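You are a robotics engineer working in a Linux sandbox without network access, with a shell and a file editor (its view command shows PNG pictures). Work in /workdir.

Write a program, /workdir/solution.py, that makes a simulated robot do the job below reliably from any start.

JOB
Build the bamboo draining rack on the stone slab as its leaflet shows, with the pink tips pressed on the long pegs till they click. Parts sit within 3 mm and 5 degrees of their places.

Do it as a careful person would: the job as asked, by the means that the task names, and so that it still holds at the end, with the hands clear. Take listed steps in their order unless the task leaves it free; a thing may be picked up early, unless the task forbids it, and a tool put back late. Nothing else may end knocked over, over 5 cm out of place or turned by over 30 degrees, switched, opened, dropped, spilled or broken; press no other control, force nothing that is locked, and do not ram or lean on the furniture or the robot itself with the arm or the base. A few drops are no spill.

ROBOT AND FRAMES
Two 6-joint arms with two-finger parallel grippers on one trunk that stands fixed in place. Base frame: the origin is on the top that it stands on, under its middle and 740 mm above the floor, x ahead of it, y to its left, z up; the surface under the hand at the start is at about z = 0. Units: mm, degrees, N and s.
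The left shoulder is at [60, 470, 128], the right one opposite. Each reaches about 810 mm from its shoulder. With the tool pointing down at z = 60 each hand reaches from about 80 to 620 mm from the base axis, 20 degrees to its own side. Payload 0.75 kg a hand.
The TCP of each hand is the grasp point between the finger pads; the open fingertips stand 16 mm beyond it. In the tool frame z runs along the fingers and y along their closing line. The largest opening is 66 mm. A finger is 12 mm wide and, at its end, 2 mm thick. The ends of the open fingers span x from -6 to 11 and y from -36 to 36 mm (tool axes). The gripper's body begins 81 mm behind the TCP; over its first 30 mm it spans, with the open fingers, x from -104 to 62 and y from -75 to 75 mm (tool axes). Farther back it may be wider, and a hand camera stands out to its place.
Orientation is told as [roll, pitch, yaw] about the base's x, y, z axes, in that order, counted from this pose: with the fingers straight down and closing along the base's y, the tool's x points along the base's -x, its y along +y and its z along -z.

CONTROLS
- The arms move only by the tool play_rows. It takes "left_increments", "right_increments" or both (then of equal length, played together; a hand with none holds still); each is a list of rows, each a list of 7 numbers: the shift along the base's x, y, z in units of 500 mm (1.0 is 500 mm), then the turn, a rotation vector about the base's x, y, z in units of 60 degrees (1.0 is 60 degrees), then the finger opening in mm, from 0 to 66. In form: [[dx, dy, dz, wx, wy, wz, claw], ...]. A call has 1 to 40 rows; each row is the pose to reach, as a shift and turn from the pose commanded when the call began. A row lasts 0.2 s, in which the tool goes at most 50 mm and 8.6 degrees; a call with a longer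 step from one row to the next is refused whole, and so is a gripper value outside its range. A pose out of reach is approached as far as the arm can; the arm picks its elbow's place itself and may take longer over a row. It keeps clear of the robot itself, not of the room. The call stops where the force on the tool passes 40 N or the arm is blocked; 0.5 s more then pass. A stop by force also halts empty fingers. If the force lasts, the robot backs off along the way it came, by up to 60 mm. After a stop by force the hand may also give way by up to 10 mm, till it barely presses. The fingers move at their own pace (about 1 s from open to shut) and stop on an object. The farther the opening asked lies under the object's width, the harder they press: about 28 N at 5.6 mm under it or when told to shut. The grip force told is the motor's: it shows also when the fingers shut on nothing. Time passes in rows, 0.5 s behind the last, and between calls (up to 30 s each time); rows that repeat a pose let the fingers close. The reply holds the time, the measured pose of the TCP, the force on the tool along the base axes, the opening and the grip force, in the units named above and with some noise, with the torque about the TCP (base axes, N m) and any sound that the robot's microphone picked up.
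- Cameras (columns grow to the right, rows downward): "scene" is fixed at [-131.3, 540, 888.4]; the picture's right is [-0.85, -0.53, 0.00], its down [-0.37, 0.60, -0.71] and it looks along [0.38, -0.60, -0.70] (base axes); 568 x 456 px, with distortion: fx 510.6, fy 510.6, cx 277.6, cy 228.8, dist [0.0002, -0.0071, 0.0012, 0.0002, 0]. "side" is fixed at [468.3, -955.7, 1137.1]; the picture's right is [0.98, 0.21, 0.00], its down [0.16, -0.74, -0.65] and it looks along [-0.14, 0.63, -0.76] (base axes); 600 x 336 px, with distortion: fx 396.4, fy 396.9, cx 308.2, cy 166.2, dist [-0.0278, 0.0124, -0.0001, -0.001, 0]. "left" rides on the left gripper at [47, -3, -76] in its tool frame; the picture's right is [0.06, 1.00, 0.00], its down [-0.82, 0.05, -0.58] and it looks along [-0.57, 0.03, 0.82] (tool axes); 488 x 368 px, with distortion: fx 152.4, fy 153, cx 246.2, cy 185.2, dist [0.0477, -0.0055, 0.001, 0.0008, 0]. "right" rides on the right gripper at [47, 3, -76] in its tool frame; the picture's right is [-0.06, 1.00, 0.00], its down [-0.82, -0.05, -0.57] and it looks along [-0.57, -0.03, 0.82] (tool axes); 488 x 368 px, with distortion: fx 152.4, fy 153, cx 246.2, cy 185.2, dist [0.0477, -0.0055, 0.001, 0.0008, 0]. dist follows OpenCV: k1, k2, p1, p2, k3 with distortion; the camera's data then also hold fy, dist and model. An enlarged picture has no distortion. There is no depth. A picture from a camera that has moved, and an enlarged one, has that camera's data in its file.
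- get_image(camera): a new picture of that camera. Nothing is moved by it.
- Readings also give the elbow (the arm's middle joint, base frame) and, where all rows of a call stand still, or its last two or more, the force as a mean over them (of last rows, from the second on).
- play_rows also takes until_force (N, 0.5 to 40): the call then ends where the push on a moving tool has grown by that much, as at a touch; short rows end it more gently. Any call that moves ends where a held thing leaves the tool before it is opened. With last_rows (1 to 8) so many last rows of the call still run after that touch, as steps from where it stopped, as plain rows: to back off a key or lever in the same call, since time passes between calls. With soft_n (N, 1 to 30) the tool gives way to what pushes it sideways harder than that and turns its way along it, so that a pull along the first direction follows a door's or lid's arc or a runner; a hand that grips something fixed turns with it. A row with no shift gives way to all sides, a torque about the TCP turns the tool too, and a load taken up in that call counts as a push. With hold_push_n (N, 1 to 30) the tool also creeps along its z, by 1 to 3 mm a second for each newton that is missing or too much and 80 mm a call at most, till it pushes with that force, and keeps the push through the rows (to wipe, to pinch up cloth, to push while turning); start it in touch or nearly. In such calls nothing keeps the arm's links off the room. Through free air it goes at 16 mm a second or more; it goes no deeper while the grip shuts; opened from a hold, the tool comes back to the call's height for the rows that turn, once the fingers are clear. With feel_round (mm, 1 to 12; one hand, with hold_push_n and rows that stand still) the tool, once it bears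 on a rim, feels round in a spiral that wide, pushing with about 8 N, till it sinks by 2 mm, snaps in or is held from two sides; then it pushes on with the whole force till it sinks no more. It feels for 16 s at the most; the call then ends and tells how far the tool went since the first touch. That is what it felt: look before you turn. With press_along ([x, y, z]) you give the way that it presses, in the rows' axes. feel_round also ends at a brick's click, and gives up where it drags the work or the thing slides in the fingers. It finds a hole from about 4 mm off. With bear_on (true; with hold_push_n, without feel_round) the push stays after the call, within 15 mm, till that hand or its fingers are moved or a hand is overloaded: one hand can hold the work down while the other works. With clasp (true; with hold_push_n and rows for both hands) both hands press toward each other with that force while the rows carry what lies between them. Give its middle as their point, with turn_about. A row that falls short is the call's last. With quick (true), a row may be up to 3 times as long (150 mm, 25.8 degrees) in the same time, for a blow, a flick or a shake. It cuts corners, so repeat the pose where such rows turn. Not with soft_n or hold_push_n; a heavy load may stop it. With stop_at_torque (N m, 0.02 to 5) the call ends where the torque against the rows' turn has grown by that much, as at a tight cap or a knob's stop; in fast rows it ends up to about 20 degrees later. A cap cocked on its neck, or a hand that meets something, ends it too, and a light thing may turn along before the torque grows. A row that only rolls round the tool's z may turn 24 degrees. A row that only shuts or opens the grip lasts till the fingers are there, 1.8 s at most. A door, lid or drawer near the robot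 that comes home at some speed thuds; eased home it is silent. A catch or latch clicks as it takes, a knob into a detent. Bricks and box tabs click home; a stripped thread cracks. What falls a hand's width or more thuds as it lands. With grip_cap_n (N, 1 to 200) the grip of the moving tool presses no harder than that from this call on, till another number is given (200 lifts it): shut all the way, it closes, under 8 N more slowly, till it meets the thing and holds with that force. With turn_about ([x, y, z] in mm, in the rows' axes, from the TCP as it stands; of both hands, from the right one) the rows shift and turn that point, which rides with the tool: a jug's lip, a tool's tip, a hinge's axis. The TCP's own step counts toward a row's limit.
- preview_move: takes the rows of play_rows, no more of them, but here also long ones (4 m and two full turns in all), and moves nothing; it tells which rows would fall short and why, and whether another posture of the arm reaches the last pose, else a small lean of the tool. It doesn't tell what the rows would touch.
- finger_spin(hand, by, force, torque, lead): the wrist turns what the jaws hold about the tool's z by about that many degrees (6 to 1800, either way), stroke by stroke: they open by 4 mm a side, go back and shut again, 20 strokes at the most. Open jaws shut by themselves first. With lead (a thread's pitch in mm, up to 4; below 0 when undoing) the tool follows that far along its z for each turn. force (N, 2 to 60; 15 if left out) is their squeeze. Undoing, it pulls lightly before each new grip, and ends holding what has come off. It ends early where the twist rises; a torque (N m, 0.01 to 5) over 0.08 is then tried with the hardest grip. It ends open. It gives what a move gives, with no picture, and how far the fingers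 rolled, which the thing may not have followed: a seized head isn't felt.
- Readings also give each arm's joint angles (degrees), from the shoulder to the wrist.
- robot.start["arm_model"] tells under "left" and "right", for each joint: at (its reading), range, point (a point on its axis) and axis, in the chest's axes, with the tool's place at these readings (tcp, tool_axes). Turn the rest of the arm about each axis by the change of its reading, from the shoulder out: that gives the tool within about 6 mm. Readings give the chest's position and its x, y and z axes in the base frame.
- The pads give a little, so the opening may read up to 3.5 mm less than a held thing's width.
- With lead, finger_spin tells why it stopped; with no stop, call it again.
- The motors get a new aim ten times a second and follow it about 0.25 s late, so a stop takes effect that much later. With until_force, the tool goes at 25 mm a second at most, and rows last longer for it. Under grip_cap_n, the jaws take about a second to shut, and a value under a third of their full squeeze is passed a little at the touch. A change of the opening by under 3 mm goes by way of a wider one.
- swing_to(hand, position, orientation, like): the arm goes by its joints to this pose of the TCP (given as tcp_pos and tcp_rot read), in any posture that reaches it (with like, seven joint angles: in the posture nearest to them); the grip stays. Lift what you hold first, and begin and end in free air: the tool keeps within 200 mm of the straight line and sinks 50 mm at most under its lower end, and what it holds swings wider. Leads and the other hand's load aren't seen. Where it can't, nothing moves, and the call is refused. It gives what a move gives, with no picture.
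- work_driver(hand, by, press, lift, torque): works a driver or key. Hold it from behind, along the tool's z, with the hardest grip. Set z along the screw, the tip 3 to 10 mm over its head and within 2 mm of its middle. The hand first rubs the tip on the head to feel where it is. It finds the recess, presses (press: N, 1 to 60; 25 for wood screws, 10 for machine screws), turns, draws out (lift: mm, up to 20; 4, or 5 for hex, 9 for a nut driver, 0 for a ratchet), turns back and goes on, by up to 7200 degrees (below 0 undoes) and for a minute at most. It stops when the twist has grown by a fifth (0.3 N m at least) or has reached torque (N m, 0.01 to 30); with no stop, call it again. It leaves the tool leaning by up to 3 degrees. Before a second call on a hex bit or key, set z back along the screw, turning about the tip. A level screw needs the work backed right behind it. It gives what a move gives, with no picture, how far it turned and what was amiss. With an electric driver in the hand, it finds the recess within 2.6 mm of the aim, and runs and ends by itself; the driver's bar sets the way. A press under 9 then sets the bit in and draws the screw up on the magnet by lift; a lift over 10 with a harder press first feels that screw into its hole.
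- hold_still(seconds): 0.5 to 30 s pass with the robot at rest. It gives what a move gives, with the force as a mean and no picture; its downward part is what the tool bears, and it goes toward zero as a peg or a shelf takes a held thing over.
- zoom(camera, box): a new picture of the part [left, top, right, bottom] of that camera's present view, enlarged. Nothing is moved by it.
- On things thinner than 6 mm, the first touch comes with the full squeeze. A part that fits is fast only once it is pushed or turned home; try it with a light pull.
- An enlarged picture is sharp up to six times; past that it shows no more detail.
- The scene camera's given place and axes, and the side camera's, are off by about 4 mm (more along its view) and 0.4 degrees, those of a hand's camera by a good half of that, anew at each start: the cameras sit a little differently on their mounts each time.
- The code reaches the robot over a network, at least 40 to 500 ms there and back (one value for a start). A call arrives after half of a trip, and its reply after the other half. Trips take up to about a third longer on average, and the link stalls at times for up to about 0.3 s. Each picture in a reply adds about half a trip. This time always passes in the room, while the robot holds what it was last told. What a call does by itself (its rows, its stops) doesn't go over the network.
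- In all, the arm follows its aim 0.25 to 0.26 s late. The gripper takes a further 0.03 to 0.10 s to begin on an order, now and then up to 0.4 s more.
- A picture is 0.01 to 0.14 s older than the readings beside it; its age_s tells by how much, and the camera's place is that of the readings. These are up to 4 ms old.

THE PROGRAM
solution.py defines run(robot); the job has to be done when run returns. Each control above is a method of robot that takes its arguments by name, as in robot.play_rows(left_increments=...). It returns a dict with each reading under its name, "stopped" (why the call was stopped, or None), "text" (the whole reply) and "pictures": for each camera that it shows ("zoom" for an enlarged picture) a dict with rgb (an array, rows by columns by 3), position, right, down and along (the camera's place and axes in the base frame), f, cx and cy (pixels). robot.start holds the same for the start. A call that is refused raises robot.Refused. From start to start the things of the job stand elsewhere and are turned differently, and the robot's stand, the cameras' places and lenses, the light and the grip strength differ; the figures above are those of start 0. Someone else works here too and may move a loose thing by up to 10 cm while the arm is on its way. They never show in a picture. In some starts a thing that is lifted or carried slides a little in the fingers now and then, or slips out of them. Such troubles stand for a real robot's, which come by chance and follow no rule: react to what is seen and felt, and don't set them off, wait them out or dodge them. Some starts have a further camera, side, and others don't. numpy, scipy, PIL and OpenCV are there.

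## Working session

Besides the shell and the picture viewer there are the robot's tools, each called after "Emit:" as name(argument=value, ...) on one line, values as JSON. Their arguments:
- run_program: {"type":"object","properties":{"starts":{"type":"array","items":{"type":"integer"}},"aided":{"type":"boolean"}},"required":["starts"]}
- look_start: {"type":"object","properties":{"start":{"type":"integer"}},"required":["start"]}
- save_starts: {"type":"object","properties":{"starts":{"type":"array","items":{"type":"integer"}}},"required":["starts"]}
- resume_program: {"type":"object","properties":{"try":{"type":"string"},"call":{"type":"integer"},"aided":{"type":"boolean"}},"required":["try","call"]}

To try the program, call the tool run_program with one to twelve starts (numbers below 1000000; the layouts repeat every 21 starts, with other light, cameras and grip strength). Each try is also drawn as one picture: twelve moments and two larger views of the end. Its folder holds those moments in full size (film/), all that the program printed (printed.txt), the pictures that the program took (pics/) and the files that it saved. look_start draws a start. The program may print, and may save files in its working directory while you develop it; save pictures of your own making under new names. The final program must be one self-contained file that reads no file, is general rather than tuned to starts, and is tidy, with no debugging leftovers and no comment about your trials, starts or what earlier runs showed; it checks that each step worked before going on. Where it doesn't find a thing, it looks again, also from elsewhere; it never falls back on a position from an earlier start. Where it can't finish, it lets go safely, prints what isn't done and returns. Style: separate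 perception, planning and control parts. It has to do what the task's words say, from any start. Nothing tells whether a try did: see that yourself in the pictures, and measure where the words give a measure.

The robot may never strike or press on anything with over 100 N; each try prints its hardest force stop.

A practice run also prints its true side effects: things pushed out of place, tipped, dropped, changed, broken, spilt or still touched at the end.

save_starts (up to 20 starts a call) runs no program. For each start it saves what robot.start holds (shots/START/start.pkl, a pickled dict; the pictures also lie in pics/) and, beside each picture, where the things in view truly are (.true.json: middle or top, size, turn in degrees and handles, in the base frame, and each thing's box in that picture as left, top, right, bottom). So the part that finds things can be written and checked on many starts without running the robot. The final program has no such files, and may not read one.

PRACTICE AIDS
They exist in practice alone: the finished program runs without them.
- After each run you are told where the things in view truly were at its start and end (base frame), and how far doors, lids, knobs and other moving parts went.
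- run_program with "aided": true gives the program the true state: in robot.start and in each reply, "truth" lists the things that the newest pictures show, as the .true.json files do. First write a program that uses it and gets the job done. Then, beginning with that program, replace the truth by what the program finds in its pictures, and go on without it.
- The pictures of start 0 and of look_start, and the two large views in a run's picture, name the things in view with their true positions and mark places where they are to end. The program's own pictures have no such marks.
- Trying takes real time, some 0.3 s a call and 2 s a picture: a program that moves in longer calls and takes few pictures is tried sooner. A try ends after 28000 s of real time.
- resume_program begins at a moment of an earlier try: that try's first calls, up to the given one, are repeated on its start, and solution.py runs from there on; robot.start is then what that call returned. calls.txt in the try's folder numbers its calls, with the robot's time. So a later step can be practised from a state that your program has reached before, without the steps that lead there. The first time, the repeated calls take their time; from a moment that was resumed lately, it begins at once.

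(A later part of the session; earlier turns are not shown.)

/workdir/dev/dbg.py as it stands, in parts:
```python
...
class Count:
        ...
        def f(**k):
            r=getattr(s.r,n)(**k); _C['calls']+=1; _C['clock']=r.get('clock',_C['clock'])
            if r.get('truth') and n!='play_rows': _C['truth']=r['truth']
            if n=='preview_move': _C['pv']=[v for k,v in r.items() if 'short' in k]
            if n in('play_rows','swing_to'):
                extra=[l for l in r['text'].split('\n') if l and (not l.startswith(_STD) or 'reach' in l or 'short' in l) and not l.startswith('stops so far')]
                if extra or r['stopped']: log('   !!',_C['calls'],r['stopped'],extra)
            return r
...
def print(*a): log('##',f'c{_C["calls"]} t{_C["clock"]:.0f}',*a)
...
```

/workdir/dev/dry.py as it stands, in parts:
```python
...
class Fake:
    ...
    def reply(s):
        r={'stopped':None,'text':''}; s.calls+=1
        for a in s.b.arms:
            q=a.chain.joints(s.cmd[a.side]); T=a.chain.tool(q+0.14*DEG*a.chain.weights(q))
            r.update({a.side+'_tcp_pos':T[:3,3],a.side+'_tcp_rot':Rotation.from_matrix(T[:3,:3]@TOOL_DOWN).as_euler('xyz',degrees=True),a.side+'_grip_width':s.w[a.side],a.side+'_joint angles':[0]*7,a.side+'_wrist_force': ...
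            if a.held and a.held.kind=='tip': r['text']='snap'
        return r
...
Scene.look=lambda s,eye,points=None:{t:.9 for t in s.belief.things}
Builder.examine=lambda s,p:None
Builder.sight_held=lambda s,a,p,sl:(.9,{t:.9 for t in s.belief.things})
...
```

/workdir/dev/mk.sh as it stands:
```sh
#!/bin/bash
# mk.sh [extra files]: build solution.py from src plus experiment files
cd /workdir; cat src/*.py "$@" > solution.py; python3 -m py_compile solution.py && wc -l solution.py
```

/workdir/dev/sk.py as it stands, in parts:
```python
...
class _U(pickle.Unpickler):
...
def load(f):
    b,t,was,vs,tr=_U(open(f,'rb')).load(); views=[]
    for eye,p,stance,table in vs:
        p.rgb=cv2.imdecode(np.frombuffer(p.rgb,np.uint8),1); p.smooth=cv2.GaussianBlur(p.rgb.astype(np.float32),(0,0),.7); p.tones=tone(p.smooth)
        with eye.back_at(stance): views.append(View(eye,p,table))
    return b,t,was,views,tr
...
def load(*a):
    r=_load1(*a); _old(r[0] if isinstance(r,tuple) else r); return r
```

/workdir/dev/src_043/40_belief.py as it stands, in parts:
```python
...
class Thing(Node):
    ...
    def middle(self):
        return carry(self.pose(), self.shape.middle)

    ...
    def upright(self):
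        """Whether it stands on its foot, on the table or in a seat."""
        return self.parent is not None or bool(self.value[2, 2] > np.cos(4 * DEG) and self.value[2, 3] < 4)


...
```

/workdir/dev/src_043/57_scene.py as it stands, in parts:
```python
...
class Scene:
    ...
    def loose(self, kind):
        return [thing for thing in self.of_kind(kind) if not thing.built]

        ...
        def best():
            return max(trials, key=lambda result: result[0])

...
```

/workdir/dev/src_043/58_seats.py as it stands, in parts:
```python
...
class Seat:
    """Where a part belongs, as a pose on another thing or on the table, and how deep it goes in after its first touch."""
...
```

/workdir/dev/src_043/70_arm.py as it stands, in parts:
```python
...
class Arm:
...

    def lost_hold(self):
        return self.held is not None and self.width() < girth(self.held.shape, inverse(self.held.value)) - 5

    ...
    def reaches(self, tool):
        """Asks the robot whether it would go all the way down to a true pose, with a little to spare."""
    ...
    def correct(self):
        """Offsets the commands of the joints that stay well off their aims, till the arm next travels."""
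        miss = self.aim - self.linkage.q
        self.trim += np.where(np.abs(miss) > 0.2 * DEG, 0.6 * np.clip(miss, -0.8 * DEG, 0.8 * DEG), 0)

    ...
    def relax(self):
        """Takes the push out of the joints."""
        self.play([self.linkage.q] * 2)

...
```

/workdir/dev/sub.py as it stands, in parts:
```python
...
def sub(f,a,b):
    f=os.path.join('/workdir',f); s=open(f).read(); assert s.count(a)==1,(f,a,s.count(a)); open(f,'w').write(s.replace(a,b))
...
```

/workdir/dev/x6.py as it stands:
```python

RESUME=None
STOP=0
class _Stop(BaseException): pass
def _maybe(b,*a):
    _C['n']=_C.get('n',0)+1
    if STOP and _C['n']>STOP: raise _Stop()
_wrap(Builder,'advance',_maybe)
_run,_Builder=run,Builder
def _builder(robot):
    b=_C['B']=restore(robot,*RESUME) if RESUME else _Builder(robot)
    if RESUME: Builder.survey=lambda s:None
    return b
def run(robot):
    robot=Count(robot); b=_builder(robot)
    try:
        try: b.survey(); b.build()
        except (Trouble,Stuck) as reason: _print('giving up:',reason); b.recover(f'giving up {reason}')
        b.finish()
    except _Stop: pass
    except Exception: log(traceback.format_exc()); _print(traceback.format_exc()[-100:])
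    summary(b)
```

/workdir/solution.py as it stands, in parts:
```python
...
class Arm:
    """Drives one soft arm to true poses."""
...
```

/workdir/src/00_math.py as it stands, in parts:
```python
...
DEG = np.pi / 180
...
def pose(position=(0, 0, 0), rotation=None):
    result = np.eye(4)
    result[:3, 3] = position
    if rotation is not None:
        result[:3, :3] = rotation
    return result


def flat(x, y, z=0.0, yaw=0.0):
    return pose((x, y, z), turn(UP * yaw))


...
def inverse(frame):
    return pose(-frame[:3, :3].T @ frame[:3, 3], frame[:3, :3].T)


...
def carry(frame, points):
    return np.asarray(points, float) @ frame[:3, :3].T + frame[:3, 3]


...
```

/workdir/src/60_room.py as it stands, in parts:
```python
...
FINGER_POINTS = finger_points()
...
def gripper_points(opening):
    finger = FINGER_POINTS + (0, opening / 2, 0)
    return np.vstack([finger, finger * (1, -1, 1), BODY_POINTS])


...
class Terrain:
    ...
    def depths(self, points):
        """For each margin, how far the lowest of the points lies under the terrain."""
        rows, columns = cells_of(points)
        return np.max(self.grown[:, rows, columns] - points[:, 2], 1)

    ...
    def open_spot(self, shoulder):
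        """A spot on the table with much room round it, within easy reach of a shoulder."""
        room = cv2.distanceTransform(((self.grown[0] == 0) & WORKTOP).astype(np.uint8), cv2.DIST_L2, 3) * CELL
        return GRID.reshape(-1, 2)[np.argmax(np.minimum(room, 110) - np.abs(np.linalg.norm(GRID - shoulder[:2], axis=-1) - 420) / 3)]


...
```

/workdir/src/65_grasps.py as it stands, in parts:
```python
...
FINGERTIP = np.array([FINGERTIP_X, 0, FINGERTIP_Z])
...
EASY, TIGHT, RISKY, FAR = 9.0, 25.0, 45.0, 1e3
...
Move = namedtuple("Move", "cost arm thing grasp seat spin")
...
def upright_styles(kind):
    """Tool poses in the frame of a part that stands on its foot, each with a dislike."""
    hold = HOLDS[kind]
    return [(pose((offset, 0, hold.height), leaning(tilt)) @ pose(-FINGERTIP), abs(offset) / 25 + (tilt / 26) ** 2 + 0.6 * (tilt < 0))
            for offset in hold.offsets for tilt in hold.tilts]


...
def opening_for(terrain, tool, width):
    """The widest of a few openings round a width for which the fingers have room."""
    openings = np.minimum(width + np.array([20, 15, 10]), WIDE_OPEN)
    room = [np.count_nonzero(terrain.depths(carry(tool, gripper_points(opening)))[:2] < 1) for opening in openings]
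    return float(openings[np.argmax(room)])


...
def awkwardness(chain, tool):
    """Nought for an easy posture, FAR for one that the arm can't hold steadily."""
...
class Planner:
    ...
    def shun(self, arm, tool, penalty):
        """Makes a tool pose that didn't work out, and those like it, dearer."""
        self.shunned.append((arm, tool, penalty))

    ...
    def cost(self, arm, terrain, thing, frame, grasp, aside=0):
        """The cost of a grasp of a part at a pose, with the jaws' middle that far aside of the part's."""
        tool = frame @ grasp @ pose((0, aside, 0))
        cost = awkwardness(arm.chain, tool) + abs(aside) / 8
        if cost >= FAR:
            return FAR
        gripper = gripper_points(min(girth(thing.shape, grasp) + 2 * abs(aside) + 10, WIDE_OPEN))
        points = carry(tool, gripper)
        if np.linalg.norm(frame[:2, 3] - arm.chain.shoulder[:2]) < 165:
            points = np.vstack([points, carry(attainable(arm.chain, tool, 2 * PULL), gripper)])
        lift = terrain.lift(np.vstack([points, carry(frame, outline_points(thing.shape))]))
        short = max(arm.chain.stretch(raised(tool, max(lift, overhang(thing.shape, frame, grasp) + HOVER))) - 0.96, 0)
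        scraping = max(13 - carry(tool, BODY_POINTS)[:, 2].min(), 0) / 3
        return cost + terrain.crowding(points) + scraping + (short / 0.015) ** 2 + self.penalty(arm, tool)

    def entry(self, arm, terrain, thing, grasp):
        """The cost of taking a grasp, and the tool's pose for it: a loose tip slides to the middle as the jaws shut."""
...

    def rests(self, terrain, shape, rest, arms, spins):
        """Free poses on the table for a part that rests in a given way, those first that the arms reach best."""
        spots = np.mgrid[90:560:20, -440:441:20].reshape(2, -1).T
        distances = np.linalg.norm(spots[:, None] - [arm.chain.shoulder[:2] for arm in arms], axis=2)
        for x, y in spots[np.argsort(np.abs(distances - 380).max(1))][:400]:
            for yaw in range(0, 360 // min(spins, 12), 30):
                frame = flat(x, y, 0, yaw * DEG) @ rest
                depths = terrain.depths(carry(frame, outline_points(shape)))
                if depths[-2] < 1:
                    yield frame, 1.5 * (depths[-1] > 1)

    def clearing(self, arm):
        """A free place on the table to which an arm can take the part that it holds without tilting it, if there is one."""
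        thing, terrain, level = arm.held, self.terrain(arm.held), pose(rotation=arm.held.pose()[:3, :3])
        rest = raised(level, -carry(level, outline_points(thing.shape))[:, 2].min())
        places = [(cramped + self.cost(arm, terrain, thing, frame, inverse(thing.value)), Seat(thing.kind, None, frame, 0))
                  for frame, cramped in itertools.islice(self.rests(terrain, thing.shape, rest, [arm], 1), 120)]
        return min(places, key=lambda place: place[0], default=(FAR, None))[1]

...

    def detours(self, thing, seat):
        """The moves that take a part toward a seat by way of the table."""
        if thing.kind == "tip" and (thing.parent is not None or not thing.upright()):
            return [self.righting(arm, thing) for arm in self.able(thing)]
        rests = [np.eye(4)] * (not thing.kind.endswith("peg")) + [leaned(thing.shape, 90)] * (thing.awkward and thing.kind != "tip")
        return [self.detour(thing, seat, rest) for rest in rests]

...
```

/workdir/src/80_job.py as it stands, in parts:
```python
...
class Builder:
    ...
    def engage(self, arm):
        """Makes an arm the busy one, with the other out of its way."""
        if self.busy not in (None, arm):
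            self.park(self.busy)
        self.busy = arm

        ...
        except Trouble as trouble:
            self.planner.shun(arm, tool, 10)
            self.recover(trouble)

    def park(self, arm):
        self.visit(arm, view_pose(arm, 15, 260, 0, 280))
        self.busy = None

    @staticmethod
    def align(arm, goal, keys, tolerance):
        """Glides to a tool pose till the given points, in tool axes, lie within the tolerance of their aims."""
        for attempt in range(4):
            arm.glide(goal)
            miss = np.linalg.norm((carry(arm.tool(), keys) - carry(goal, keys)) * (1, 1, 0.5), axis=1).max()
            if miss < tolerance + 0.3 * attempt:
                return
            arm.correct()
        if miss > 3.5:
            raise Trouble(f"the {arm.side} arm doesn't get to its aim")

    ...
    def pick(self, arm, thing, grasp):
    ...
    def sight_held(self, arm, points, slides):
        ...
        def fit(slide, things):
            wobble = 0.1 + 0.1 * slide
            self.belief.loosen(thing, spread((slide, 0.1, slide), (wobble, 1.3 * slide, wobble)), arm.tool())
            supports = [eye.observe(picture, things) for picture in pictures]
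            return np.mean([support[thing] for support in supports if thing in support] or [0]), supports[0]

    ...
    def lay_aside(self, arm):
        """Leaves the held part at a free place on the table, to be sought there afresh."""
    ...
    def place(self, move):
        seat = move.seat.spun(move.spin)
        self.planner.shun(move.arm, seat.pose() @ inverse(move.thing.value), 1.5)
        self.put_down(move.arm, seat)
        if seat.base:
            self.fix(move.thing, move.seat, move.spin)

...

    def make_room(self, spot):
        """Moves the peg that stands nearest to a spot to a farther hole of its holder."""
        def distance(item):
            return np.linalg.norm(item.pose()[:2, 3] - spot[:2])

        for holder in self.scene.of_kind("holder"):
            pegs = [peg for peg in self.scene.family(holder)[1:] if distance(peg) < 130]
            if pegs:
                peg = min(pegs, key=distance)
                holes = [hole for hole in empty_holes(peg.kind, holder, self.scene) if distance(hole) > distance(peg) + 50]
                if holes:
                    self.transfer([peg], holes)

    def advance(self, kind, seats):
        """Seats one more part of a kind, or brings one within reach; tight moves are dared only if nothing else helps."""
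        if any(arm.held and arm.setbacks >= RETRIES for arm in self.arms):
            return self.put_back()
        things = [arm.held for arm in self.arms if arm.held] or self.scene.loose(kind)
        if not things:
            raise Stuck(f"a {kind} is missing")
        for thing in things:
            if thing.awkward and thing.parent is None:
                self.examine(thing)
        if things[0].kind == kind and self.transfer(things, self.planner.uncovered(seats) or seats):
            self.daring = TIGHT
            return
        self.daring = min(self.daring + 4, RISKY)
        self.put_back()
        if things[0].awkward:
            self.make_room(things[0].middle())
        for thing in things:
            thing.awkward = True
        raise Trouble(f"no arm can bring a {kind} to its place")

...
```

```bash
cd /workdir; cat > /tmp/s.py <<'E'
exec(open('/workdir/dev/sub.py').read())
G='src/65_grasps.py'; J='src/80_job.py'
sub(G,'''    room = [np.count_nonzero(terrain.depths(carry(tool, gripper_points(opening)))[:2] < 1) for opening in openings]
    return float(openings[np.argmax(room)])''','''    depths = np.array([terrain.depths(carry(tool, gripper_points(opening)))[:2] for opening in openings])
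    return float(openings[np.argmax(np.sum(depths < 1, 1) - np.floor(depths[:, 0].clip(0)))])''')
sub(G,'''        points = carry(tool, gripper)
''','''        points = carry(tool, gripper)
        if points[:, 2].min() < -2:
            return FAR
''')
sub(G,'''    def rests(self, terrain, shape, rest, arms, spins):
        """Free poses on the table for a part that rests in a given way, those first that the arms reach best."""''','''    def rests(self, terrain, shape, rest, arms, spins, favoured=()):
        """Free poses on the table for a part that rests in a given way: at favoured spots, then where the arms reach best."""''')
sub(G,'for x, y in spots[np.argsort(np.abs(distances - 380).max(1))][:400]:','for x, y in [*favoured, *spots[np.argsort(np.abs(distances - 380).max(1))][:400]]:')
sub(G,'''        places = [(cramped + self.cost(arm, terrain, thing, frame, inverse(thing.value)), Seat(thing.kind, None, frame, 0))
                  for frame, cramped in itertools.islice(self.rests(terrain, thing.shape, rest, [arm], 1), 120)]
''','''        frames = self.rests(terrain, thing.shape, rest, [arm], 1, [terrain.open_spot(arm.chain.shoulder)])
        places = [(cramped + (rank >= 12) + self.cost(arm, terrain, thing, frame, inverse(thing.value)), Seat(thing.kind, None, frame, 0))
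                  for rank, (frame, cramped) in zip(range(120), frames)]
''')
sub(G,'''    def detours(self, thing, seat):''','''    def scoop(self, tip):
        """The cheapest way to get a tip between the jaws however it lies: as if it stood at its place."""
        terrain, standing, options = self.terrain(tip), Thing("tip", pose(tip.middle() - tip.shape.middle)), []
        standing.awkward = True
        for arm, (style, dislike), spin in itertools.product(self.arms, upright_styles("tip"), range(0, 360, 15)):
            cost, grasp = self.entry(arm, terrain, standing, flat(0, 0, 0, spin * DEG) @ style)
            options.append(Move(cost + dislike, arm, tip, inverse(tip.pose()) @ standing.pose() @ grasp, None, 0))
        return min(options, key=lambda option: option.cost)

    def detours(self, thing, seat):''')
sub(J,'''    @staticmethod
    def align(arm, goal, keys, tolerance):
        """Glides to a tool pose till the given points, in tool axes, lie within the tolerance of their aims."""
''','''    def align(self, arm, goal, keys, tolerance):
        """Glides to a tool pose till the given points, in tool axes, lie within the tolerance of their aims or the hand meets something."""
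''')
sub(J,'''                return
            arm.correct()
''','''                return
            if arm.strained():
                self.planner.shun(arm, goal, 10)
                arm.relax()
                break
            arm.correct()
''')
sub('src/70_arm.py','''    def lost_hold(self):''','''    def strained(self):
        return np.linalg.norm(self.reply[self.side + "_wrist_force"]) > 11

    def lost_hold(self):''')
sub(J,'''if thing in support] or [0]), supports[0]''','''if thing in support] or [0]), supports[1] | supports[0]''')
sub(J,'''    def make_room(self, spot):''','''    def fish(self, thing):
        """Takes a hemmed-in tip any way round and lays it in the open; False if no arm can."""
        while thing.kind == "tip" and not thing.upright() and (move := self.planner.scoop(thing)).cost < self.daring:
            self.engage(move.arm)
            if move.arm.reaches(thing.pose() @ move.grasp):
                self.pick(move.arm, thing, move.grasp)
                self.lay_aside(move.arm)
                return True
            self.planner.shun(move.arm, thing.pose() @ move.grasp, FAR)
        return False

    def make_room(self, spot):''')
sub(J,'''        if things[0].awkward:
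            self.make_room''','''        if things[0].awkward and not self.fish(things[0]):
            self.make_room''')
E
python3 /tmp/s.py; cat > /tmp/t.py <<'E'
exec(open('/workdir/dev/sk.py').read())
for run,lo in (('046_start25',(700,770,800)),('046_start28',(765,))):
  for l in lo:
    n=min(c for c in (int(f[:-4]) for f in os.listdir(f'/workdir/runs/{run}/ck')) if c>=l)
    b=_U(open(f'/workdir/runs/{run}/ck/{n}.pkl','rb')).load(); t=[x for x in b.scene.loose('tip') if x.awkward][0]; t0=time.time()
    m=b.planner.scoop(t); T=t.pose()@m.grasp; ter=b.planner.terrain(t)
    print(run,n,t.middle(),m.cost,m.arm.side,carry(T,FINGERTIP),T[:3,1],T[:3,2],time.time()-t0)
    g=gripper_points(27); nf=2*len(FINGER_POINTS); print('  fingers',ter.depths(carry(T,g[:nf])),'body',ter.depths(carry(T,g[nf:])),awkwardness(m.arm.chain,T))
E
python3 /tmp/t.py
```

```text
046_start25 732 [ 201.79 -485.64    9.72] 20.618021915392887 right [ 206.02 -494.7     8.47] [ 0.42 -0.91 -0.  ] [-0.53 -0.25 -0.81] 0.531505823135376
  fingers [-5.53 -5.53 -5.53 -5.53 65.38] body [-2.93 16.53 43.27 70.53 90.53] 1.5651040734092492
046_start25 778 [ 201.95 -485.43    9.72] 7.248289995057316 right [ 197.03 -467.08    8.47] [-0.26  0.97 -0.  ] [-0.36 -0.1  -0.93] 0.5476465225219727
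  fingers [-6.6  -6.6  10.29 22.34 22.34] body [-7.03  1.25  1.25 25.51 46.01] 0.44152268742225415
046_start25 805 [ 201.99 -485.46    9.72] 7.24509102705271 right [ 197.08 -467.11    8.47] [-0.26  0.97 -0.  ] [-0.36 -0.1  -0.93] 0.5509600639343262
  fingers [-6.6  -6.6  10.28 22.34 22.34] body [-7.02  1.25  1.25 25.51 46.01] 0.43410034285436483
046_start28 775 [298.44 -68.79  23.99] 47.05623676735935 right [308.44 -68.79  22.74] [ 1. -0. -0.] [ 0.    0.37 -0.93] 2.6010706424713135
  fingers [ 17.5   19.43  23.18  23.18 104.38] body [-30.61 -30.61 -30.61 -30.61 -30.61] 0.3705000915924214
```

```bash
cd /workdir
(timeout 500 python3 dev/drytip.py 0 > /tmp/o1 2>&1 & sed -i 's/^Builder.examine=lambda s,p:None/Builder.examine=lambda s,p:None\nScene.check=lambda s,eye,t,points=None:{t:.9 for t in s.belief.things}/' dev/dry.py; timeout 500 python3 dev/dryfall.py 3 long_peg short_peg > /tmp/o2 2>&1; timeout 300 python3 dev/dry.py 10 >> /tmp/o2 2>&1; wait); cat /tmp/o1 /tmp/o2 | cut -c1-300; dev/mk.sh dev/dbg.py dev/x6.py; python3 -m py_compile solution.py && echo ok
```

```text
0 (90@400,-324) r~5t70 -20>46 (24@93,-139) r1t0 -0>0 10s []
0 (135@127,-8) r~7t120 -16>30 (90@93,-139) [] r~7t70 -20>46 (24@93,-139) r1t9 9>9 26s []
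0 (180@497,-461) r~9t140 -40>50 (90@473,-420) [] r~10t80 -10>56 (24@473,-420) r2t9 9>9 19s []
0 (90@175,-91) l~15t70 19>-46 (24@312,138) l2t18 18>18 12s []
long peg 0 [ 408. -254.] -179 l:r8t60 3s []
long peg 0 [231.  15.] 57 l:l4t50 2s []
short peg 0 [403.  10.] -26 s:l~9t100 r4t50 11s []
short peg 0 [431.  39.] -143 s:r4t50 3s []
setback: no arm can bring a tip to its place
setback: no arm can bring a tip to its place
10 r:r1t0 r2t0 b:r0t0 r2t0 l3t15 l1t0 p:l~1t0 r0t0 l:r1t12 r0t12 r0t12 r0t0 t:r2t18 r2t9 [] r5t9 s:r0t0 [] t:r~13t50 r1t0 s:r0t12 r0t12 r0t0 r0t0 c:r0t0 36s rows3363 calls397 ['tip:hit3']
2908 solution.py
ok
```

Emit:
run_program(starts=[105,106,107,108,109,110,111,112,113,114,115,116], aided=true)

```text
start 105: the program ran to its end; ended at 1340 s after 670 calls; force stops 0; side effects: none; picture: runs/047_start105/film.png
truly, at the start (base frame, mm): drip slab middle [293.0, -137.0, 11.0], turned -90.0 degrees; notched rail middle [417.0, -115.0, 19.0], turned -86.0 degrees; notched rail middle [472.0, -82.0, 19.0], turned -91.0 degrees; cross bar middle [191.0, 161.0, 10.0], turned -7.0 degrees; cross bar middle [286.0, 211.0, 10.0], turned -172.0 degrees; cross bar middle [148.0, -175.0, 10.0], turned 165.0 degrees; cross bar middle [346.0, 143.0, 10.0], turned 8.0 degrees; long peg middle [208.0, -347.0, 69.0], turned -108.0 degrees; long peg middle [248.0, -359.0, 69.0], turned -108.0 degrees; long peg middle [287.0, -372.0, 69.0], turned -108.0 degrees; long peg middle [326.0, -384.0, 69.0], turned -108.0 degrees; short peg middle [195.0, -389.0, 46.0], turned -108.0 degrees; short peg middle [234.0, -401.0, 46.0], turned -108.0 degrees; short peg middle [273.0, -414.0, 46.0], turned -108.0 degrees; short peg middle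 [312.0, -426.0, 46.0], turned -108.0 degrees; cup plate middle [517.0, 214.0, 7.0], turned 177.0 degrees
truly, at the end (base frame, mm): drip slab middle [293.0, -137.0, 11.0], turned -90.0 degrees; notched rail middle [342.0, -137.0, 33.0], turned -90.0 degrees; notched rail middle [242.0, -138.0, 33.0], turned -90.0 degrees; cross bar middle [292.0, -92.0, 34.0], turned 90.0 degrees; cross bar middle [291.0, -47.0, 34.0], turned -89.0 degrees; cross bar middle [292.0, -137.0, 34.0], turned 91.0 degrees; cross bar middle [291.0, -2.0, 34.0], turned 91.0 degrees; long peg middle [341.0, -2.0, 83.0], turned -43.0 degrees; long peg middle [341.0, -46.0, 83.0], turned -28.0 degrees; long peg middle [241.0, -48.0, 83.0], turned -46.0 degrees; long peg middle [241.0, -2.0, 83.0], turned -14.0 degrees; short peg middle [242.0, -138.0, 60.0], turned -59.0 degrees; short peg middle [342.0, -137.0, 60.0], turned -14.0 degrees; short peg middle [342.0, -92.0, 60.0], turned 1.0 degrees; short peg middle [242.0, -93.0, 60.0], turned 1.0 degrees; cup plate middle [293.0, -232.0, 45.0], turned -89.0 degrees
open: {} 670 1340

start 106: the program ran to its end; ended at 1298 s after 675 calls; force stops 0; side effects: none; picture: runs/047_start106/film.png
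truly, at the start (base frame, mm): drip slab middle [300.0, -145.0, 11.0], turned -89.0 degrees; notched rail middle [429.0, -116.0, 19.0], turned -94.0 degrees; notched rail middle [477.0, -135.0, 19.0], turned -90.0 degrees; cross bar middle [107.0, 49.0, 10.0], turned 2.0 degrees; cross bar middle [266.0, 166.0, 10.0], turned 8.0 degrees; cross bar middle [316.0, 154.0, 10.0], turned 3.0 degrees; cross bar middle [166.0, -1.0, 10.0], turned 164.0 degrees; long peg middle [219.0, -350.0, 69.0], turned -97.0 degrees; long peg middle [260.0, -355.0, 69.0], turned -97.0 degrees; long peg middle [300.0, -359.0, 69.0], turned -97.0 degrees; long peg middle [341.0, -364.0, 69.0], turned -97.0 degrees; short peg middle [214.0, -393.0, 46.0], turned -97.0 degrees; short peg middle [254.0, -398.0, 46.0], turned -97.0 degrees; short peg middle [295.0, -403.0, 46.0], turned -97.0 degrees; short peg middle [336.0, -408.0, 46.0], turned -97.0 degrees; cup plate middle [430.0, 137.0, 7.0], turned -23.0 degrees
truly, at the end (base frame, mm): drip slab middle [300.0, -145.0, 11.0], turned -89.0 degrees; notched rail middle [350.0, -144.0, 33.0], turned -89.0 degrees; notched rail middle [250.0, -145.0, 33.0], turned -89.0 degrees; cross bar middle [300.0, -145.0, 34.0], turned -89.0 degrees; cross bar middle [298.0, -55.0, 34.0], turned 91.0 degrees; cross bar middle [298.0, -10.0, 34.0], turned -89.0 degrees; cross bar middle [299.0, -100.0, 34.0], turned 90.0 degrees; long peg middle [348.0, -9.0, 83.0], turned -43.0 degrees; long peg middle [248.0, -55.0, 83.0], turned -30.0 degrees; long peg middle [248.0, -10.0, 83.0], turned -15.0 degrees; long peg middle [348.0, -54.0, 83.0], turned 0.0 degrees; short peg middle [249.0, -100.0, 60.0], turned -12.0 degrees; short peg middle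 [349.0, -100.0, 60.0], turned -13.0 degrees; short peg middle [249.0, -145.0, 60.0], turned -30.0 degrees; short peg middle [350.0, -144.0, 60.0], turned -14.0 degrees; cup plate middle [300.0, -239.0, 45.0], turned -90.0 degrees
open: {} 675 1298

start 107: the program ran to its end; ended at 1282 s after 698 calls; force stops 0; side effects: none; picture: runs/047_start107/film.png
truly, at the start (base frame, mm): drip slab middle [274.0, -133.0, 11.0], turned -85.0 degrees; notched rail middle [430.0, -123.0, 19.0], turned -88.0 degrees; notched rail middle [477.0, -135.0, 19.0], turned -90.0 degrees; cross bar middle [179.0, 132.0, 10.0], turned -20.0 degrees; cross bar middle [294.0, 172.0, 10.0], turned 2.0 degrees; cross bar middle [334.0, 130.0, 10.0], turned 0.0 degrees; cross bar middle [376.0, 150.0, 10.0], turned 0.0 degrees; long peg middle [239.0, -341.0, 69.0], turned -90.0 degrees; long peg middle [280.0, -341.0, 69.0], turned -90.0 degrees; long peg middle [321.0, -341.0, 69.0], turned -90.0 degrees; long peg middle [362.0, -341.0, 69.0], turned -90.0 degrees; short peg middle [239.0, -385.0, 46.0], turned -90.0 degrees; short peg middle [280.0, -385.0, 46.0], turned -90.0 degrees; short peg middle [321.0, -385.0, 46.0], turned -90.0 degrees; short peg middle [362.0, -385.0, 46.0], turned -90.0 degrees; cup plate middle [454.0, 125.0, 7.0], turned 7.0 degrees
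truly, at the end (base frame, mm): drip slab middle [274.0, -134.0, 11.0], turned -85.0 degrees; notched rail middle [324.0, -129.0, 33.0], turned -85.0 degrees; notched rail middle [224.0, -138.0, 33.0], turned -85.0 degrees; cross bar middle [274.0, -134.0, 34.0], turned 95.0 degrees; cross bar middle [262.0, 1.0, 34.0], turned 95.0 degrees; cross bar middle [270.0, -89.0, 34.0], turned 95.0 degrees; cross bar middle [266.0, -44.0, 34.0], turned -85.0 degrees; long peg middle [312.0, 5.0, 83.0], turned -27.0 degrees; long peg middle [216.0, -48.0, 83.0], turned -42.0 degrees; long peg middle [212.0, -4.0, 83.0], turned -20.0 degrees; long peg middle [316.0, -40.0, 83.0], turned -8.0 degrees; short peg middle [320.0, -85.0, 60.0], turned -7.0 degrees; short peg middle [220.0, -93.0, 60.0], turned -6.0 degrees; short peg middle [224.0, -138.0, 60.0], turned -8.0 degrees; short peg middle [324.0, -130.0, 60.0], turned 3.0 degrees; cup plate middle [281.0, -228.0, 45.0], turned -85.0 degrees
open: {} 698 1282

start 108: the program ran to its end; ended at 1455 s after 795 calls; force stops 0; side effects: none; picture: runs/047_start108/film.png
truly, at the start (base frame, mm): drip slab middle [141.0, -187.0, 11.0], turned -165.0 degrees; notched rail middle [387.0, -15.0, 19.0], turned -92.0 degrees; notched rail middle [482.0, -127.0, 19.0], turned -91.0 degrees; cross bar middle [231.0, 112.0, 10.0], turned -177.0 degrees; cross bar middle [274.0, 168.0, 10.0], turned -3.0 degrees; cross bar middle [331.0, 45.0, 10.0], turned -1.0 degrees; cross bar middle [141.0, 38.0, 10.0], turned 165.0 degrees; long peg middle [319.0, -347.0, 69.0], turned -92.0 degrees; long peg middle [360.0, -349.0, 69.0], turned -92.0 degrees; long peg middle [401.0, -350.0, 69.0], turned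 -92.0 degrees; long peg middle [442.0, -351.0, 69.0], turned -92.0 degrees; short peg middle [317.0, -391.0, 46.0], turned -92.0 degrees; short peg middle [358.0, -393.0, 46.0], turned -92.0 degrees; short peg middle [399.0, -394.0, 46.0], turned -92.0 degrees; short peg middle [440.0, -395.0, 46.0], turned -92.0 degrees; cup plate middle [460.0, 129.0, 7.0], turned 5.0 degrees
truly, at the end (base frame, mm): drip slab middle [141.0, -187.0, 11.0], turned -165.0 degrees; notched rail middle [154.0, -236.0, 33.0], turned -165.0 degrees; notched rail middle [127.0, -139.0, 33.0], turned -165.0 degrees; cross bar middle [184.0, -176.0, 34.0], turned -165.0 degrees; cross bar middle [141.0, -187.0, 34.0], turned -165.0 degrees; cross bar middle [227.0, -164.0, 34.0], turned 15.0 degrees; cross bar middle [271.0, -152.0, 34.0], turned -165.0 degrees; long peg middle [284.0, -200.0, 83.0], turned -89.0 degrees; long peg middle [240.0, -212.0, 83.0], turned -30.0 degrees; long peg middle [257.0, -104.0, 83.0], turned -60.0 degrees; long peg middle [214.0, -115.0, 83.0], turned -30.0 degrees; short peg middle [171.0, -127.0, 60.0], turned -89.0 degrees; short peg middle [197.0, -224.0, 60.0], turned -89.0 degrees; short peg middle [127.0, -139.0, 60.0], turned -57.0 degrees; short peg middle [154.0, -236.0, 60.0], turned -59.0 degrees; cup plate middle [49.0, -213.0, 45.0], turned 15.0 degrees
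open: {} 795 1455

start 109: the program ran to its end; ended at 1314 s after 690 calls; force stops 0; side effects: none; picture: runs/047_start109/film.png
truly, at the start (base frame, mm): drip slab middle [308.0, -130.0, 11.0], turned -87.0 degrees; notched rail middle [428.0, -170.0, 19.0], turned -88.0 degrees; notched rail middle [476.0, -168.0, 19.0], turned -89.0 degrees; cross bar middle [241.0, 198.0, 10.0], turned 141.0 degrees; cross bar middle [148.0, 115.0, 10.0], turned 180.0 degrees; cross bar middle [337.0, 124.0, 10.0], turned 3.0 degrees; cross bar middle [393.0, 130.0, 10.0], turned -5.0 degrees; long peg middle [205.0, -333.0, 69.0], turned -107.0 degrees; long peg middle [244.0, -345.0, 69.0], turned -107.0 degrees; long peg middle [283.0, -357.0, 69.0], turned -107.0 degrees; long peg middle [322.0, -369.0, 69.0], turned -107.0 degrees; short peg middle [192.0, -375.0, 46.0], turned -107.0 degrees; short peg middle [231.0, -387.0, 46.0], turned -107.0 degrees; short peg middle [270.0, -399.0, 46.0], turned -107.0 degrees; short peg middle [309.0, -411.0, 46.0], turned -107.0 degrees; cup plate middle [464.0, 152.0, 7.0], turned -1.0 degrees
truly, at the end (base frame, mm): drip slab middle [308.0, -130.0, 11.0], turned -87.0 degrees; notched rail middle [357.0, -128.0, 33.0], turned -87.0 degrees; notched rail middle [257.0, -133.0, 33.0], turned -87.0 degrees; cross bar middle [303.0, -40.0, 34.0], turned -87.0 degrees; cross bar middle [307.0, -130.0, 34.0], turned 93.0 degrees; cross bar middle [305.0, -85.0, 34.0], turned 93.0 degrees; cross bar middle [301.0, 5.0, 34.0], turned 93.0 degrees; long peg middle [351.0, 7.0, 83.0], turned -29.0 degrees; long peg middle [353.0, -38.0, 83.0], turned -37.0 degrees; long peg middle [251.0,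 3.0, 83.0], turned -41.0 degrees; long peg middle [253.0, -42.0, 83.0], turned -29.0 degrees; short peg middle [257.0, -133.0, 60.0], turned -57.0 degrees; short peg middle [255.0, -88.0, 60.0], turned 2.0 degrees; short peg middle [357.0, -128.0, 60.0], turned -43.0 degrees; short peg middle [355.0, -83.0, 60.0], turned -178.0 degrees; cup plate middle [311.0, -225.0, 45.0], turned 93.0 degrees
open: {} 690 1314

start 110: the program ran to its end; ended at 1283 s after 706 calls; force stops 0; side effects: none; picture: runs/047_start110/film.png
truly, at the start (base frame, mm): drip slab middle [300.0, -135.0, 11.0], turned -90.0 degrees; notched rail middle [418.0, -200.0, 19.0], turned -89.0 degrees; notched rail middle [484.0, -171.0, 19.0], turned -86.0 degrees; cross bar middle [216.0, 148.0, 10.0], turned -18.0 degrees; cross bar middle [282.0, 131.0, 10.0], turned -176.0 degrees; cross bar middle [52.0, 158.0, 10.0], turned 18.0 degrees; cross bar middle [358.0, 114.0, 10.0], turned 2.0 degrees; long peg middle [248.0, -361.0, 69.0], turned -91.0 degrees; long peg middle [289.0, -361.0, 69.0], turned -91.0 degrees; long peg middle [330.0, -362.0, 69.0], turned -91.0 degrees; long peg middle [371.0, -363.0, 69.0], turned -91.0 degrees; short peg middle [247.0, -405.0, 46.0], turned -91.0 degrees; short peg middle [288.0, -405.0, 46.0], turned -91.0 degrees; short peg middle [329.0, -406.0, 46.0], turned -91.0 degrees; short peg middle [370.0, -407.0, 46.0], turned -91.0 degrees; cup plate middle [457.0, 86.0, 7.0], turned -13.0 degrees
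truly, at the end (base frame, mm): drip slab middle [300.0, -135.0, 11.0], turned -90.0 degrees; notched rail middle [250.0, -135.0, 33.0], turned -90.0 degrees; notched rail middle [350.0, -135.0, 33.0], turned -90.0 degrees; cross bar middle [300.0, -135.0, 34.0], turned 90.0 degrees; cross bar middle [300.0, -45.0, 34.0], turned -90.0 degrees; cross bar middle [300.0, -90.0, 34.0], turned 90.0 degrees; cross bar middle [300.0, 0.0, 34.0], turned 90.0 degrees; long peg middle [350.0, 1.0, 83.0], turned -42.0 degrees; long peg middle [249.0, 0.0, 83.0], turned -28.0 degrees; long peg middle [349.0, -45.0, 83.0], turned -42.0 degrees; long peg middle [249.0, -45.0, 83.0], turned -14.0 degrees; short peg middle [250.0, -90.0, 60.0], turned -11.0 degrees; short peg middle [350.0, -90.0, 60.0], turned -12.0 degrees; short peg middle [250.0, -135.0, 60.0], turned -34.0 degrees; short peg middle [350.0, -135.0, 60.0], turned 9.0 degrees; cup plate middle [300.0, -229.0, 45.0], turned -90.0 degrees
open: {} 706 1283

start 111: the program ran to its end; ended at 1833 s after 931 calls; force stops 0; side effects: none; picture: runs/047_start111/film.png
truly, at the start (base frame, mm): drip slab middle [300.0, -135.0, 11.0], turned -90.0 degrees; notched rail middle [411.0, -127.0, 19.0], turned -92.0 degrees; notched rail middle [480.0, -137.0, 19.0], turned -91.0 degrees; cross bar middle [113.0, 191.0, 10.0], turned 46.0 degrees; cross bar middle [316.0, 134.0, 10.0], turned 25.0 degrees; cross bar middle [124.0, -16.0, 10.0], turned 46.0 degrees; cross bar middle [473.0, 112.0, 10.0], turned 88.0 degrees; long peg middle [275.0, -354.0, 69.0], turned -102.0 degrees; long peg middle [315.0, -363.0, 69.0], turned -102.0 degrees; long peg middle [355.0, -372.0, 69.0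], turned -102.0 degrees; long peg middle [395.0, -381.0, 69.0], turned -102.0 degrees; short peg middle [265.0, -397.0, 46.0], turned -102.0 degrees; short peg middle [305.0, -406.0, 46.0], turned -102.0 degrees; short peg middle [345.0, -415.0, 46.0], turned -102.0 degrees; short peg middle [385.0, -424.0, 46.0], turned -102.0 degrees; cup plate middle [536.0, 194.0, 7.0], turned 84.0 degrees
truly, at the end (base frame, mm): drip slab middle [300.0, -135.0, 11.0], turned -90.0 degrees; notched rail middle [351.0, -134.0, 33.0], turned -90.0 degrees; notched rail middle [251.0, -134.0, 33.0], turned -90.0 degrees; cross bar middle [301.0, 1.0, 34.0], turned 90.0 degrees; cross bar middle [300.0, -44.0, 34.0], turned 90.0 degrees; cross bar middle [301.0, -135.0, 34.0], turned -90.0 degrees; cross bar middle [301.0, -89.0, 34.0], turned 90.0 degrees; long peg middle [350.0, 1.0, 83.0], turned -28.0 degrees; long peg middle [350.0, -44.0, 83.0], turned -30.0 degrees; long peg middle [250.0, 0.0, 83.0], turned -30.0 degrees; long peg middle [250.0, -44.0, 83.0], turned -31.0 degrees; short peg middle [251.0, -89.0, 60.0], turned -14.0 degrees; short peg middle [351.0, -89.0, 60.0], turned -14.0 degrees; short peg middle [273.0, -112.0, 50.0], turned 130.0 degrees; short peg middle [315.0, -176.0, 32.0], turned -54.0 degrees; cup plate middle [301.0, -229.0, 45.0], turned -90.0 degrees
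giving up: too many setbacks with a short peg
open: {'short peg': 1, 'cup': 1} 931 1832

start 112: the program ran to its end; ended at 1195 s after 673 calls; force stops 0; side effects: none; picture: runs/047_start112/film.png
truly, at the start (base frame, mm): drip slab middle [300.0, -135.0, 11.0], turned -90.0 degrees; notched rail middle [430.0, -138.0, 19.0], turned -86.0 degrees; notched rail middle [490.0, -118.0, 19.0], turned -92.0 degrees; cross bar middle [133.0, -68.0, 10.0], turned 136.0 degrees; cross bar middle [114.0, 103.0, 10.0], turned -19.0 degrees; cross bar middle [410.0, 91.0, 10.0], turned -88.0 degrees; cross bar middle [261.0, 165.0, 10.0], turned 150.0 degrees; long peg middle [260.0, -383.0, 69.0], turned -67.0 degrees; long peg middle [298.0, -367.0, 69.0], turned -67.0 degrees; long peg middle [336.0, -352.0, 69.0], turned -67.0 degrees; long peg middle [373.0, -336.0, 69.0], turned -67.0 degrees; short peg middle [277.0, -424.0, 46.0], turned -67.0 degrees; short peg middle [315.0, -408.0, 46.0], turned -67.0 degrees; short peg middle [353.0, -392.0, 46.0], turned -67.0 degrees; short peg middle [390.0, -376.0, 46.0], turned -67.0 degrees; cup plate middle [514.0, 194.0, 7.0], turned 93.0 degrees
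truly, at the end (base frame, mm): drip slab middle [300.0, -135.0, 11.0], turned -90.0 degrees; notched rail middle [350.0, -135.0, 33.0], turned -90.0 degrees; notched rail middle [250.0, -135.0, 33.0], turned -90.0 degrees; cross bar middle [300.0, -135.0, 34.0], turned 90.0 degrees; cross bar middle [300.0, -90.0, 34.0], turned -90.0 degrees; cross bar middle [300.0, -45.0, 34.0], turned -90.0 degrees; cross bar middle [300.0, 0.0, 34.0], turned 90.0 degrees; long peg middle [350.0, 0.0, 83.0], turned -37.0 degrees; long peg middle [250.0, 0.0, 83.0], turned -30.0 degrees; long peg middle [350.0, -45.0, 83.0], turned -14.0 degrees; long peg middle [250.0, -45.0, 83.0], turned -1.0 degrees; short peg middle [350.0, -90.0, 60.0], turned 14.0 degrees; short peg middle [250.0, -90.0, 60.0], turned 0.0 degrees; short peg middle [350.0, -135.0, 60.0], turned -14.0 degrees; short peg middle [250.0, -135.0, 60.0], turned 0.0 degrees; cup plate middle [300.0, -230.0, 45.0], turned 90.0 degrees
open: {} 673 1195

start 113: the program ran to its end; ended at 1470 s after 787 calls; force stops 0; side effects: none; picture: runs/047_start113/film.png
truly, at the start (base frame, mm): drip slab middle [272.0, -127.0, 11.0], turned -82.0 degrees; notched rail middle [419.0, -132.0, 19.0], turned -95.0 degrees; notched rail middle [477.0, -135.0, 19.0], turned -90.0 degrees; cross bar middle [136.0, 213.0, 10.0], turned -150.0 degrees; cross bar middle [238.0, 167.0, 10.0], turned 27.0 degrees; cross bar middle [341.0, 135.0, 10.0], turned -4.0 degrees; cross bar middle [446.0, 146.0, 10.0], turned -20.0 degrees; long peg middle [211.0, -340.0, 69.0], turned -86.0 degrees; long peg middle [252.0, -338.0, 69.0], turned -86.0 degrees; long peg middle [292.0, -335.0, 69.0],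 turned -86.0 degrees; long peg middle [333.0, -332.0, 69.0], turned -86.0 degrees; short peg middle [214.0, -384.0, 46.0], turned -86.0 degrees; short peg middle [255.0, -381.0, 46.0], turned -86.0 degrees; short peg middle [295.0, -379.0, 46.0], turned -86.0 degrees; short peg middle [336.0, -376.0, 46.0], turned -86.0 degrees; cup plate middle [579.0, 145.0, 7.0], turned -60.0 degrees
truly, at the end (base frame, mm): drip slab middle [272.0, -127.0, 11.0], turned -82.0 degrees; notched rail middle [321.0, -120.0, 33.0], turned -82.0 degrees; notched rail middle [222.0, -134.0, 33.0], turned -82.0 degrees; cross bar middle [253.0, 7.0, 34.0], turned -82.0 degrees; cross bar middle [265.0, -82.0, 34.0], turned 98.0 degrees; cross bar middle [271.0, -127.0, 34.0], turned 98.0 degrees; cross bar middle [259.0, -37.0, 34.0], turned 98.0 degrees; long peg middle [303.0, 14.0, 83.0], turned -36.0 degrees; long peg middle [309.0, -30.0, 83.0], turned -22.0 degrees; long peg middle [210.0, -44.0, 83.0], turned -25.0 degrees; long peg middle [204.0, 1.0, 83.0], turned -23.0 degrees; short peg middle [314.0, -75.0, 60.0], turned -6.0 degrees; short peg middle [221.0, -134.0, 60.0], turned -97.0 degrees; short peg middle [321.0, -120.0, 60.0], turned -23.0 degrees; short peg middle [216.0, -89.0, 60.0], turned 10.0 degrees; cup plate middle [284.0, -220.0, 45.0], turned 98.0 degrees
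open: {} 787 1470

start 114: the program ran to its end; ended at 1303 s after 706 calls; force stops 0; side effects: none; picture: runs/047_start114/film.png
truly, at the start (base frame, mm): drip slab middle [165.0, -107.0, 11.0], turned -86.0 degrees; notched rail middle [407.0, -180.0, 19.0], turned -79.0 degrees; notched rail middle [477.0, -135.0, 19.0], turned -90.0 degrees; cross bar middle [185.0, 219.0, 10.0], turned 159.0 degrees; cross bar middle [265.0, 206.0, 10.0], turned -169.0 degrees; cross bar middle [327.0, 103.0, 10.0], turned 0.0 degrees; cross bar middle [381.0, 128.0, 10.0], turned 15.0 degrees; long peg middle [162.0, -334.0, 69.0], turned -82.0 degrees; long peg middle [203.0, -329.0, 69.0], turned -82.0 degrees; long peg middle [243.0, -323.0, 69.0], turned -82.0 degrees; long peg middle [284.0, -317.0, 69.0], turned -82.0 degrees; short peg middle [168.0, -378.0, 46.0], turned -82.0 degrees; short peg middle [209.0, -372.0, 46.0], turned -82.0 degrees; short peg middle [249.0, -367.0, 46.0], turned -82.0 degrees; short peg middle [290.0, -361.0, 46.0], turned -82.0 degrees; cup plate middle [458.0, 149.0, 7.0], turned 1.0 degrees
truly, at the end (base frame, mm): drip slab middle [165.0, -107.0, 11.0], turned -86.0 degrees; notched rail middle [215.0, -104.0, 33.0], turned -86.0 degrees; notched rail middle [115.0, -111.0, 33.0], turned -86.0 degrees; cross bar middle [157.0, 28.0, 34.0], turned -86.0 degrees; cross bar middle [162.0, -62.0, 34.0], turned 94.0 degrees; cross bar middle [165.0, -107.0, 34.0], turned 94.0 degrees; cross bar middle [159.0, -17.0, 34.0], turned 94.0 degrees; long peg middle [206.0, 31.0, 83.0], turned -25.0 degrees; long peg middle [109.0, -21.0, 83.0], turned 6.0 degrees; long peg middle [209.0, -14.0, 83.0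], turned -29.0 degrees; long peg middle [106.0, 24.0, 83.0], turned -29.0 degrees; short peg middle [115.0, -110.0, 60.0], turned -29.0 degrees; short peg middle [215.0, -104.0, 60.0], turned -10.0 degrees; short peg middle [113.0, -65.0, 60.0], turned 15.0 degrees; short peg middle [212.0, -59.0, 60.0], turned 4.0 degrees; cup plate middle [171.0, -201.0, 45.0], turned -86.0 degrees
open: {} 706 1303

start 115: the program ran to its end; ended at 1662 s after 983 calls; force stops 0; side effects: none; picture: runs/047_start115/film.png
truly, at the start (base frame, mm): drip slab middle [299.0, -130.0, 11.0], turned -90.0 degrees; notched rail middle [412.0, -172.0, 19.0], turned -88.0 degrees; notched rail middle [466.0, -167.0, 19.0], turned -92.0 degrees; cross bar middle [111.0, 56.0, 10.0], turned 10.0 degrees; cross bar middle [178.0, 14.0, 10.0], turned -4.0 degrees; cross bar middle [318.0, 130.0, 10.0], turned -26.0 degrees; cross bar middle [183.0, 221.0, 10.0], turned -24.0 degrees; long peg middle [219.0, -362.0, 69.0], turned -77.0 degrees; long peg middle [258.0, -352.0, 69.0], turned -77.0 degrees; long peg middle [298.0, -343.0, 69.0], turned -77.0 degrees; long peg middle [338.0, -333.0, 69.0], turned -77.0 degrees; short peg middle [229.0, -404.0, 46.0], turned -77.0 degrees; short peg middle [268.0, -395.0, 46.0], turned -77.0 degrees; short peg middle [308.0, -386.0, 46.0], turned -77.0 degrees; short peg middle [348.0, -376.0, 46.0], turned -77.0 degrees; cup plate middle [547.0, 237.0, 7.0], turned 174.0 degrees
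truly, at the end (base frame, mm): drip slab middle [299.0, -130.0, 11.0], turned -90.0 degrees; notched rail middle [249.0, -130.0, 33.0], turned -90.0 degrees; notched rail middle [349.0, -131.0, 33.0], turned -90.0 degrees; cross bar middle [299.0, -86.0, 34.0], turned -90.0 degrees; cross bar middle [299.0, -131.0, 34.0], turned -90.0 degrees; cross bar middle [299.0, -40.0, 34.0], turned 90.0 degrees; cross bar middle [300.0, 5.0, 34.0], turned 90.0 degrees; long peg middle [350.0, 4.0, 83.0], turned -42.0 degrees; long peg middle [349.0, -41.0, 83.0], turned -16.0 degrees; long peg middle [250.0, 5.0, 83.0], turned -15.0 degrees; long peg middle [249.0, -40.0, 83.0], turned -14.0 degrees; short peg middle [346.0, -164.0, 53.0], turned 1.0 degrees; short peg middle [349.0, -86.0, 60.0], turned 1.0 degrees; short peg middle [249.0, -85.0, 60.0], turned 1.0 degrees; short peg middle [249.0, -131.0, 60.0], turned -14.0 degrees; cup plate middle [299.0, -225.0, 45.0], turned 90.0 degrees
giving up: too many setbacks with a short peg
open: {'short peg': 1, 'cup': 1} 983 1662

start 116: the program ran to its end; ended at 1162 s after 702 calls; force stops 0; side effects: none; picture: runs/047_start116/film.png
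truly, at the start (base frame, mm): drip slab middle [306.0, -132.0, 11.0], turned -92.0 degrees; notched rail middle [436.0, -113.0, 19.0], turned -91.0 degrees; notched rail middle [477.0, -135.0, 19.0], turned -90.0 degrees; cross bar middle [175.0, 227.0, 10.0], turned 29.0 degrees; cross bar middle [331.0, 129.0, 10.0], turned 6.0 degrees; cross bar middle [121.0, -112.0, 10.0], turned 35.0 degrees; cross bar middle [280.0, 172.0, 10.0], turned 6.0 degrees; long peg middle [181.0, -355.0, 69.0], turned -85.0 degrees; long peg middle [222.0, -352.0, 69.0], turned -85.0 degrees; long peg middle [262.0, -348.0, 69.0], turned -85.0 degrees; long peg middle [303.0, -345.0, 69.0], turned -85.0 degrees; short peg middle [184.0, -399.0, 46.0], turned -85.0 degrees; short peg middle [225.0, -396.0, 46.0], turned -85.0 degrees; short peg middle [266.0, -392.0, 46.0], turned -85.0 degrees; short peg middle [307.0, -389.0, 46.0], turned -85.0 degrees; cup plate middle [450.0, 145.0, 7.0], turned 3.0 degrees
truly, at the end (base frame, mm): drip slab middle [306.0, -132.0, 11.0], turned -92.0 degrees; notched rail middle [256.0, -130.0, 33.0], turned -92.0 degrees; notched rail middle [356.0, -134.0, 33.0], turned -92.0 degrees; cross bar middle [309.0, -42.0, 34.0], turned 88.0 degrees; cross bar middle [307.0, -88.0, 34.0], turned 88.0 degrees; cross bar middle [306.0, -132.0, 34.0], turned -92.0 degrees; cross bar middle [311.0, 3.0, 34.0], turned 88.0 degrees; long peg middle [361.0, 1.0, 83.0], turned -20.0 degrees; long peg middle [359.0, -44.0, 83.0], turned -30.0 degrees; long peg middle [261.0, 4.0, 83.0], turned -32.0 degrees; long peg middle [259.0, -40.0, 83.0], turned -14.0 degrees; short peg middle [255.0, -130.0, 60.0], turned -30.0 degrees; short peg middle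 [356.0, -134.0, 60.0], turned -16.0 degrees; short peg middle [358.0, -90.0, 60.0], turned -2.0 degrees; short peg middle [257.0, -85.0, 60.0], turned -17.0 degrees; cup plate middle [302.0, -228.0, 45.0], turned -92.0 degrees
open: {} 702 1162
```

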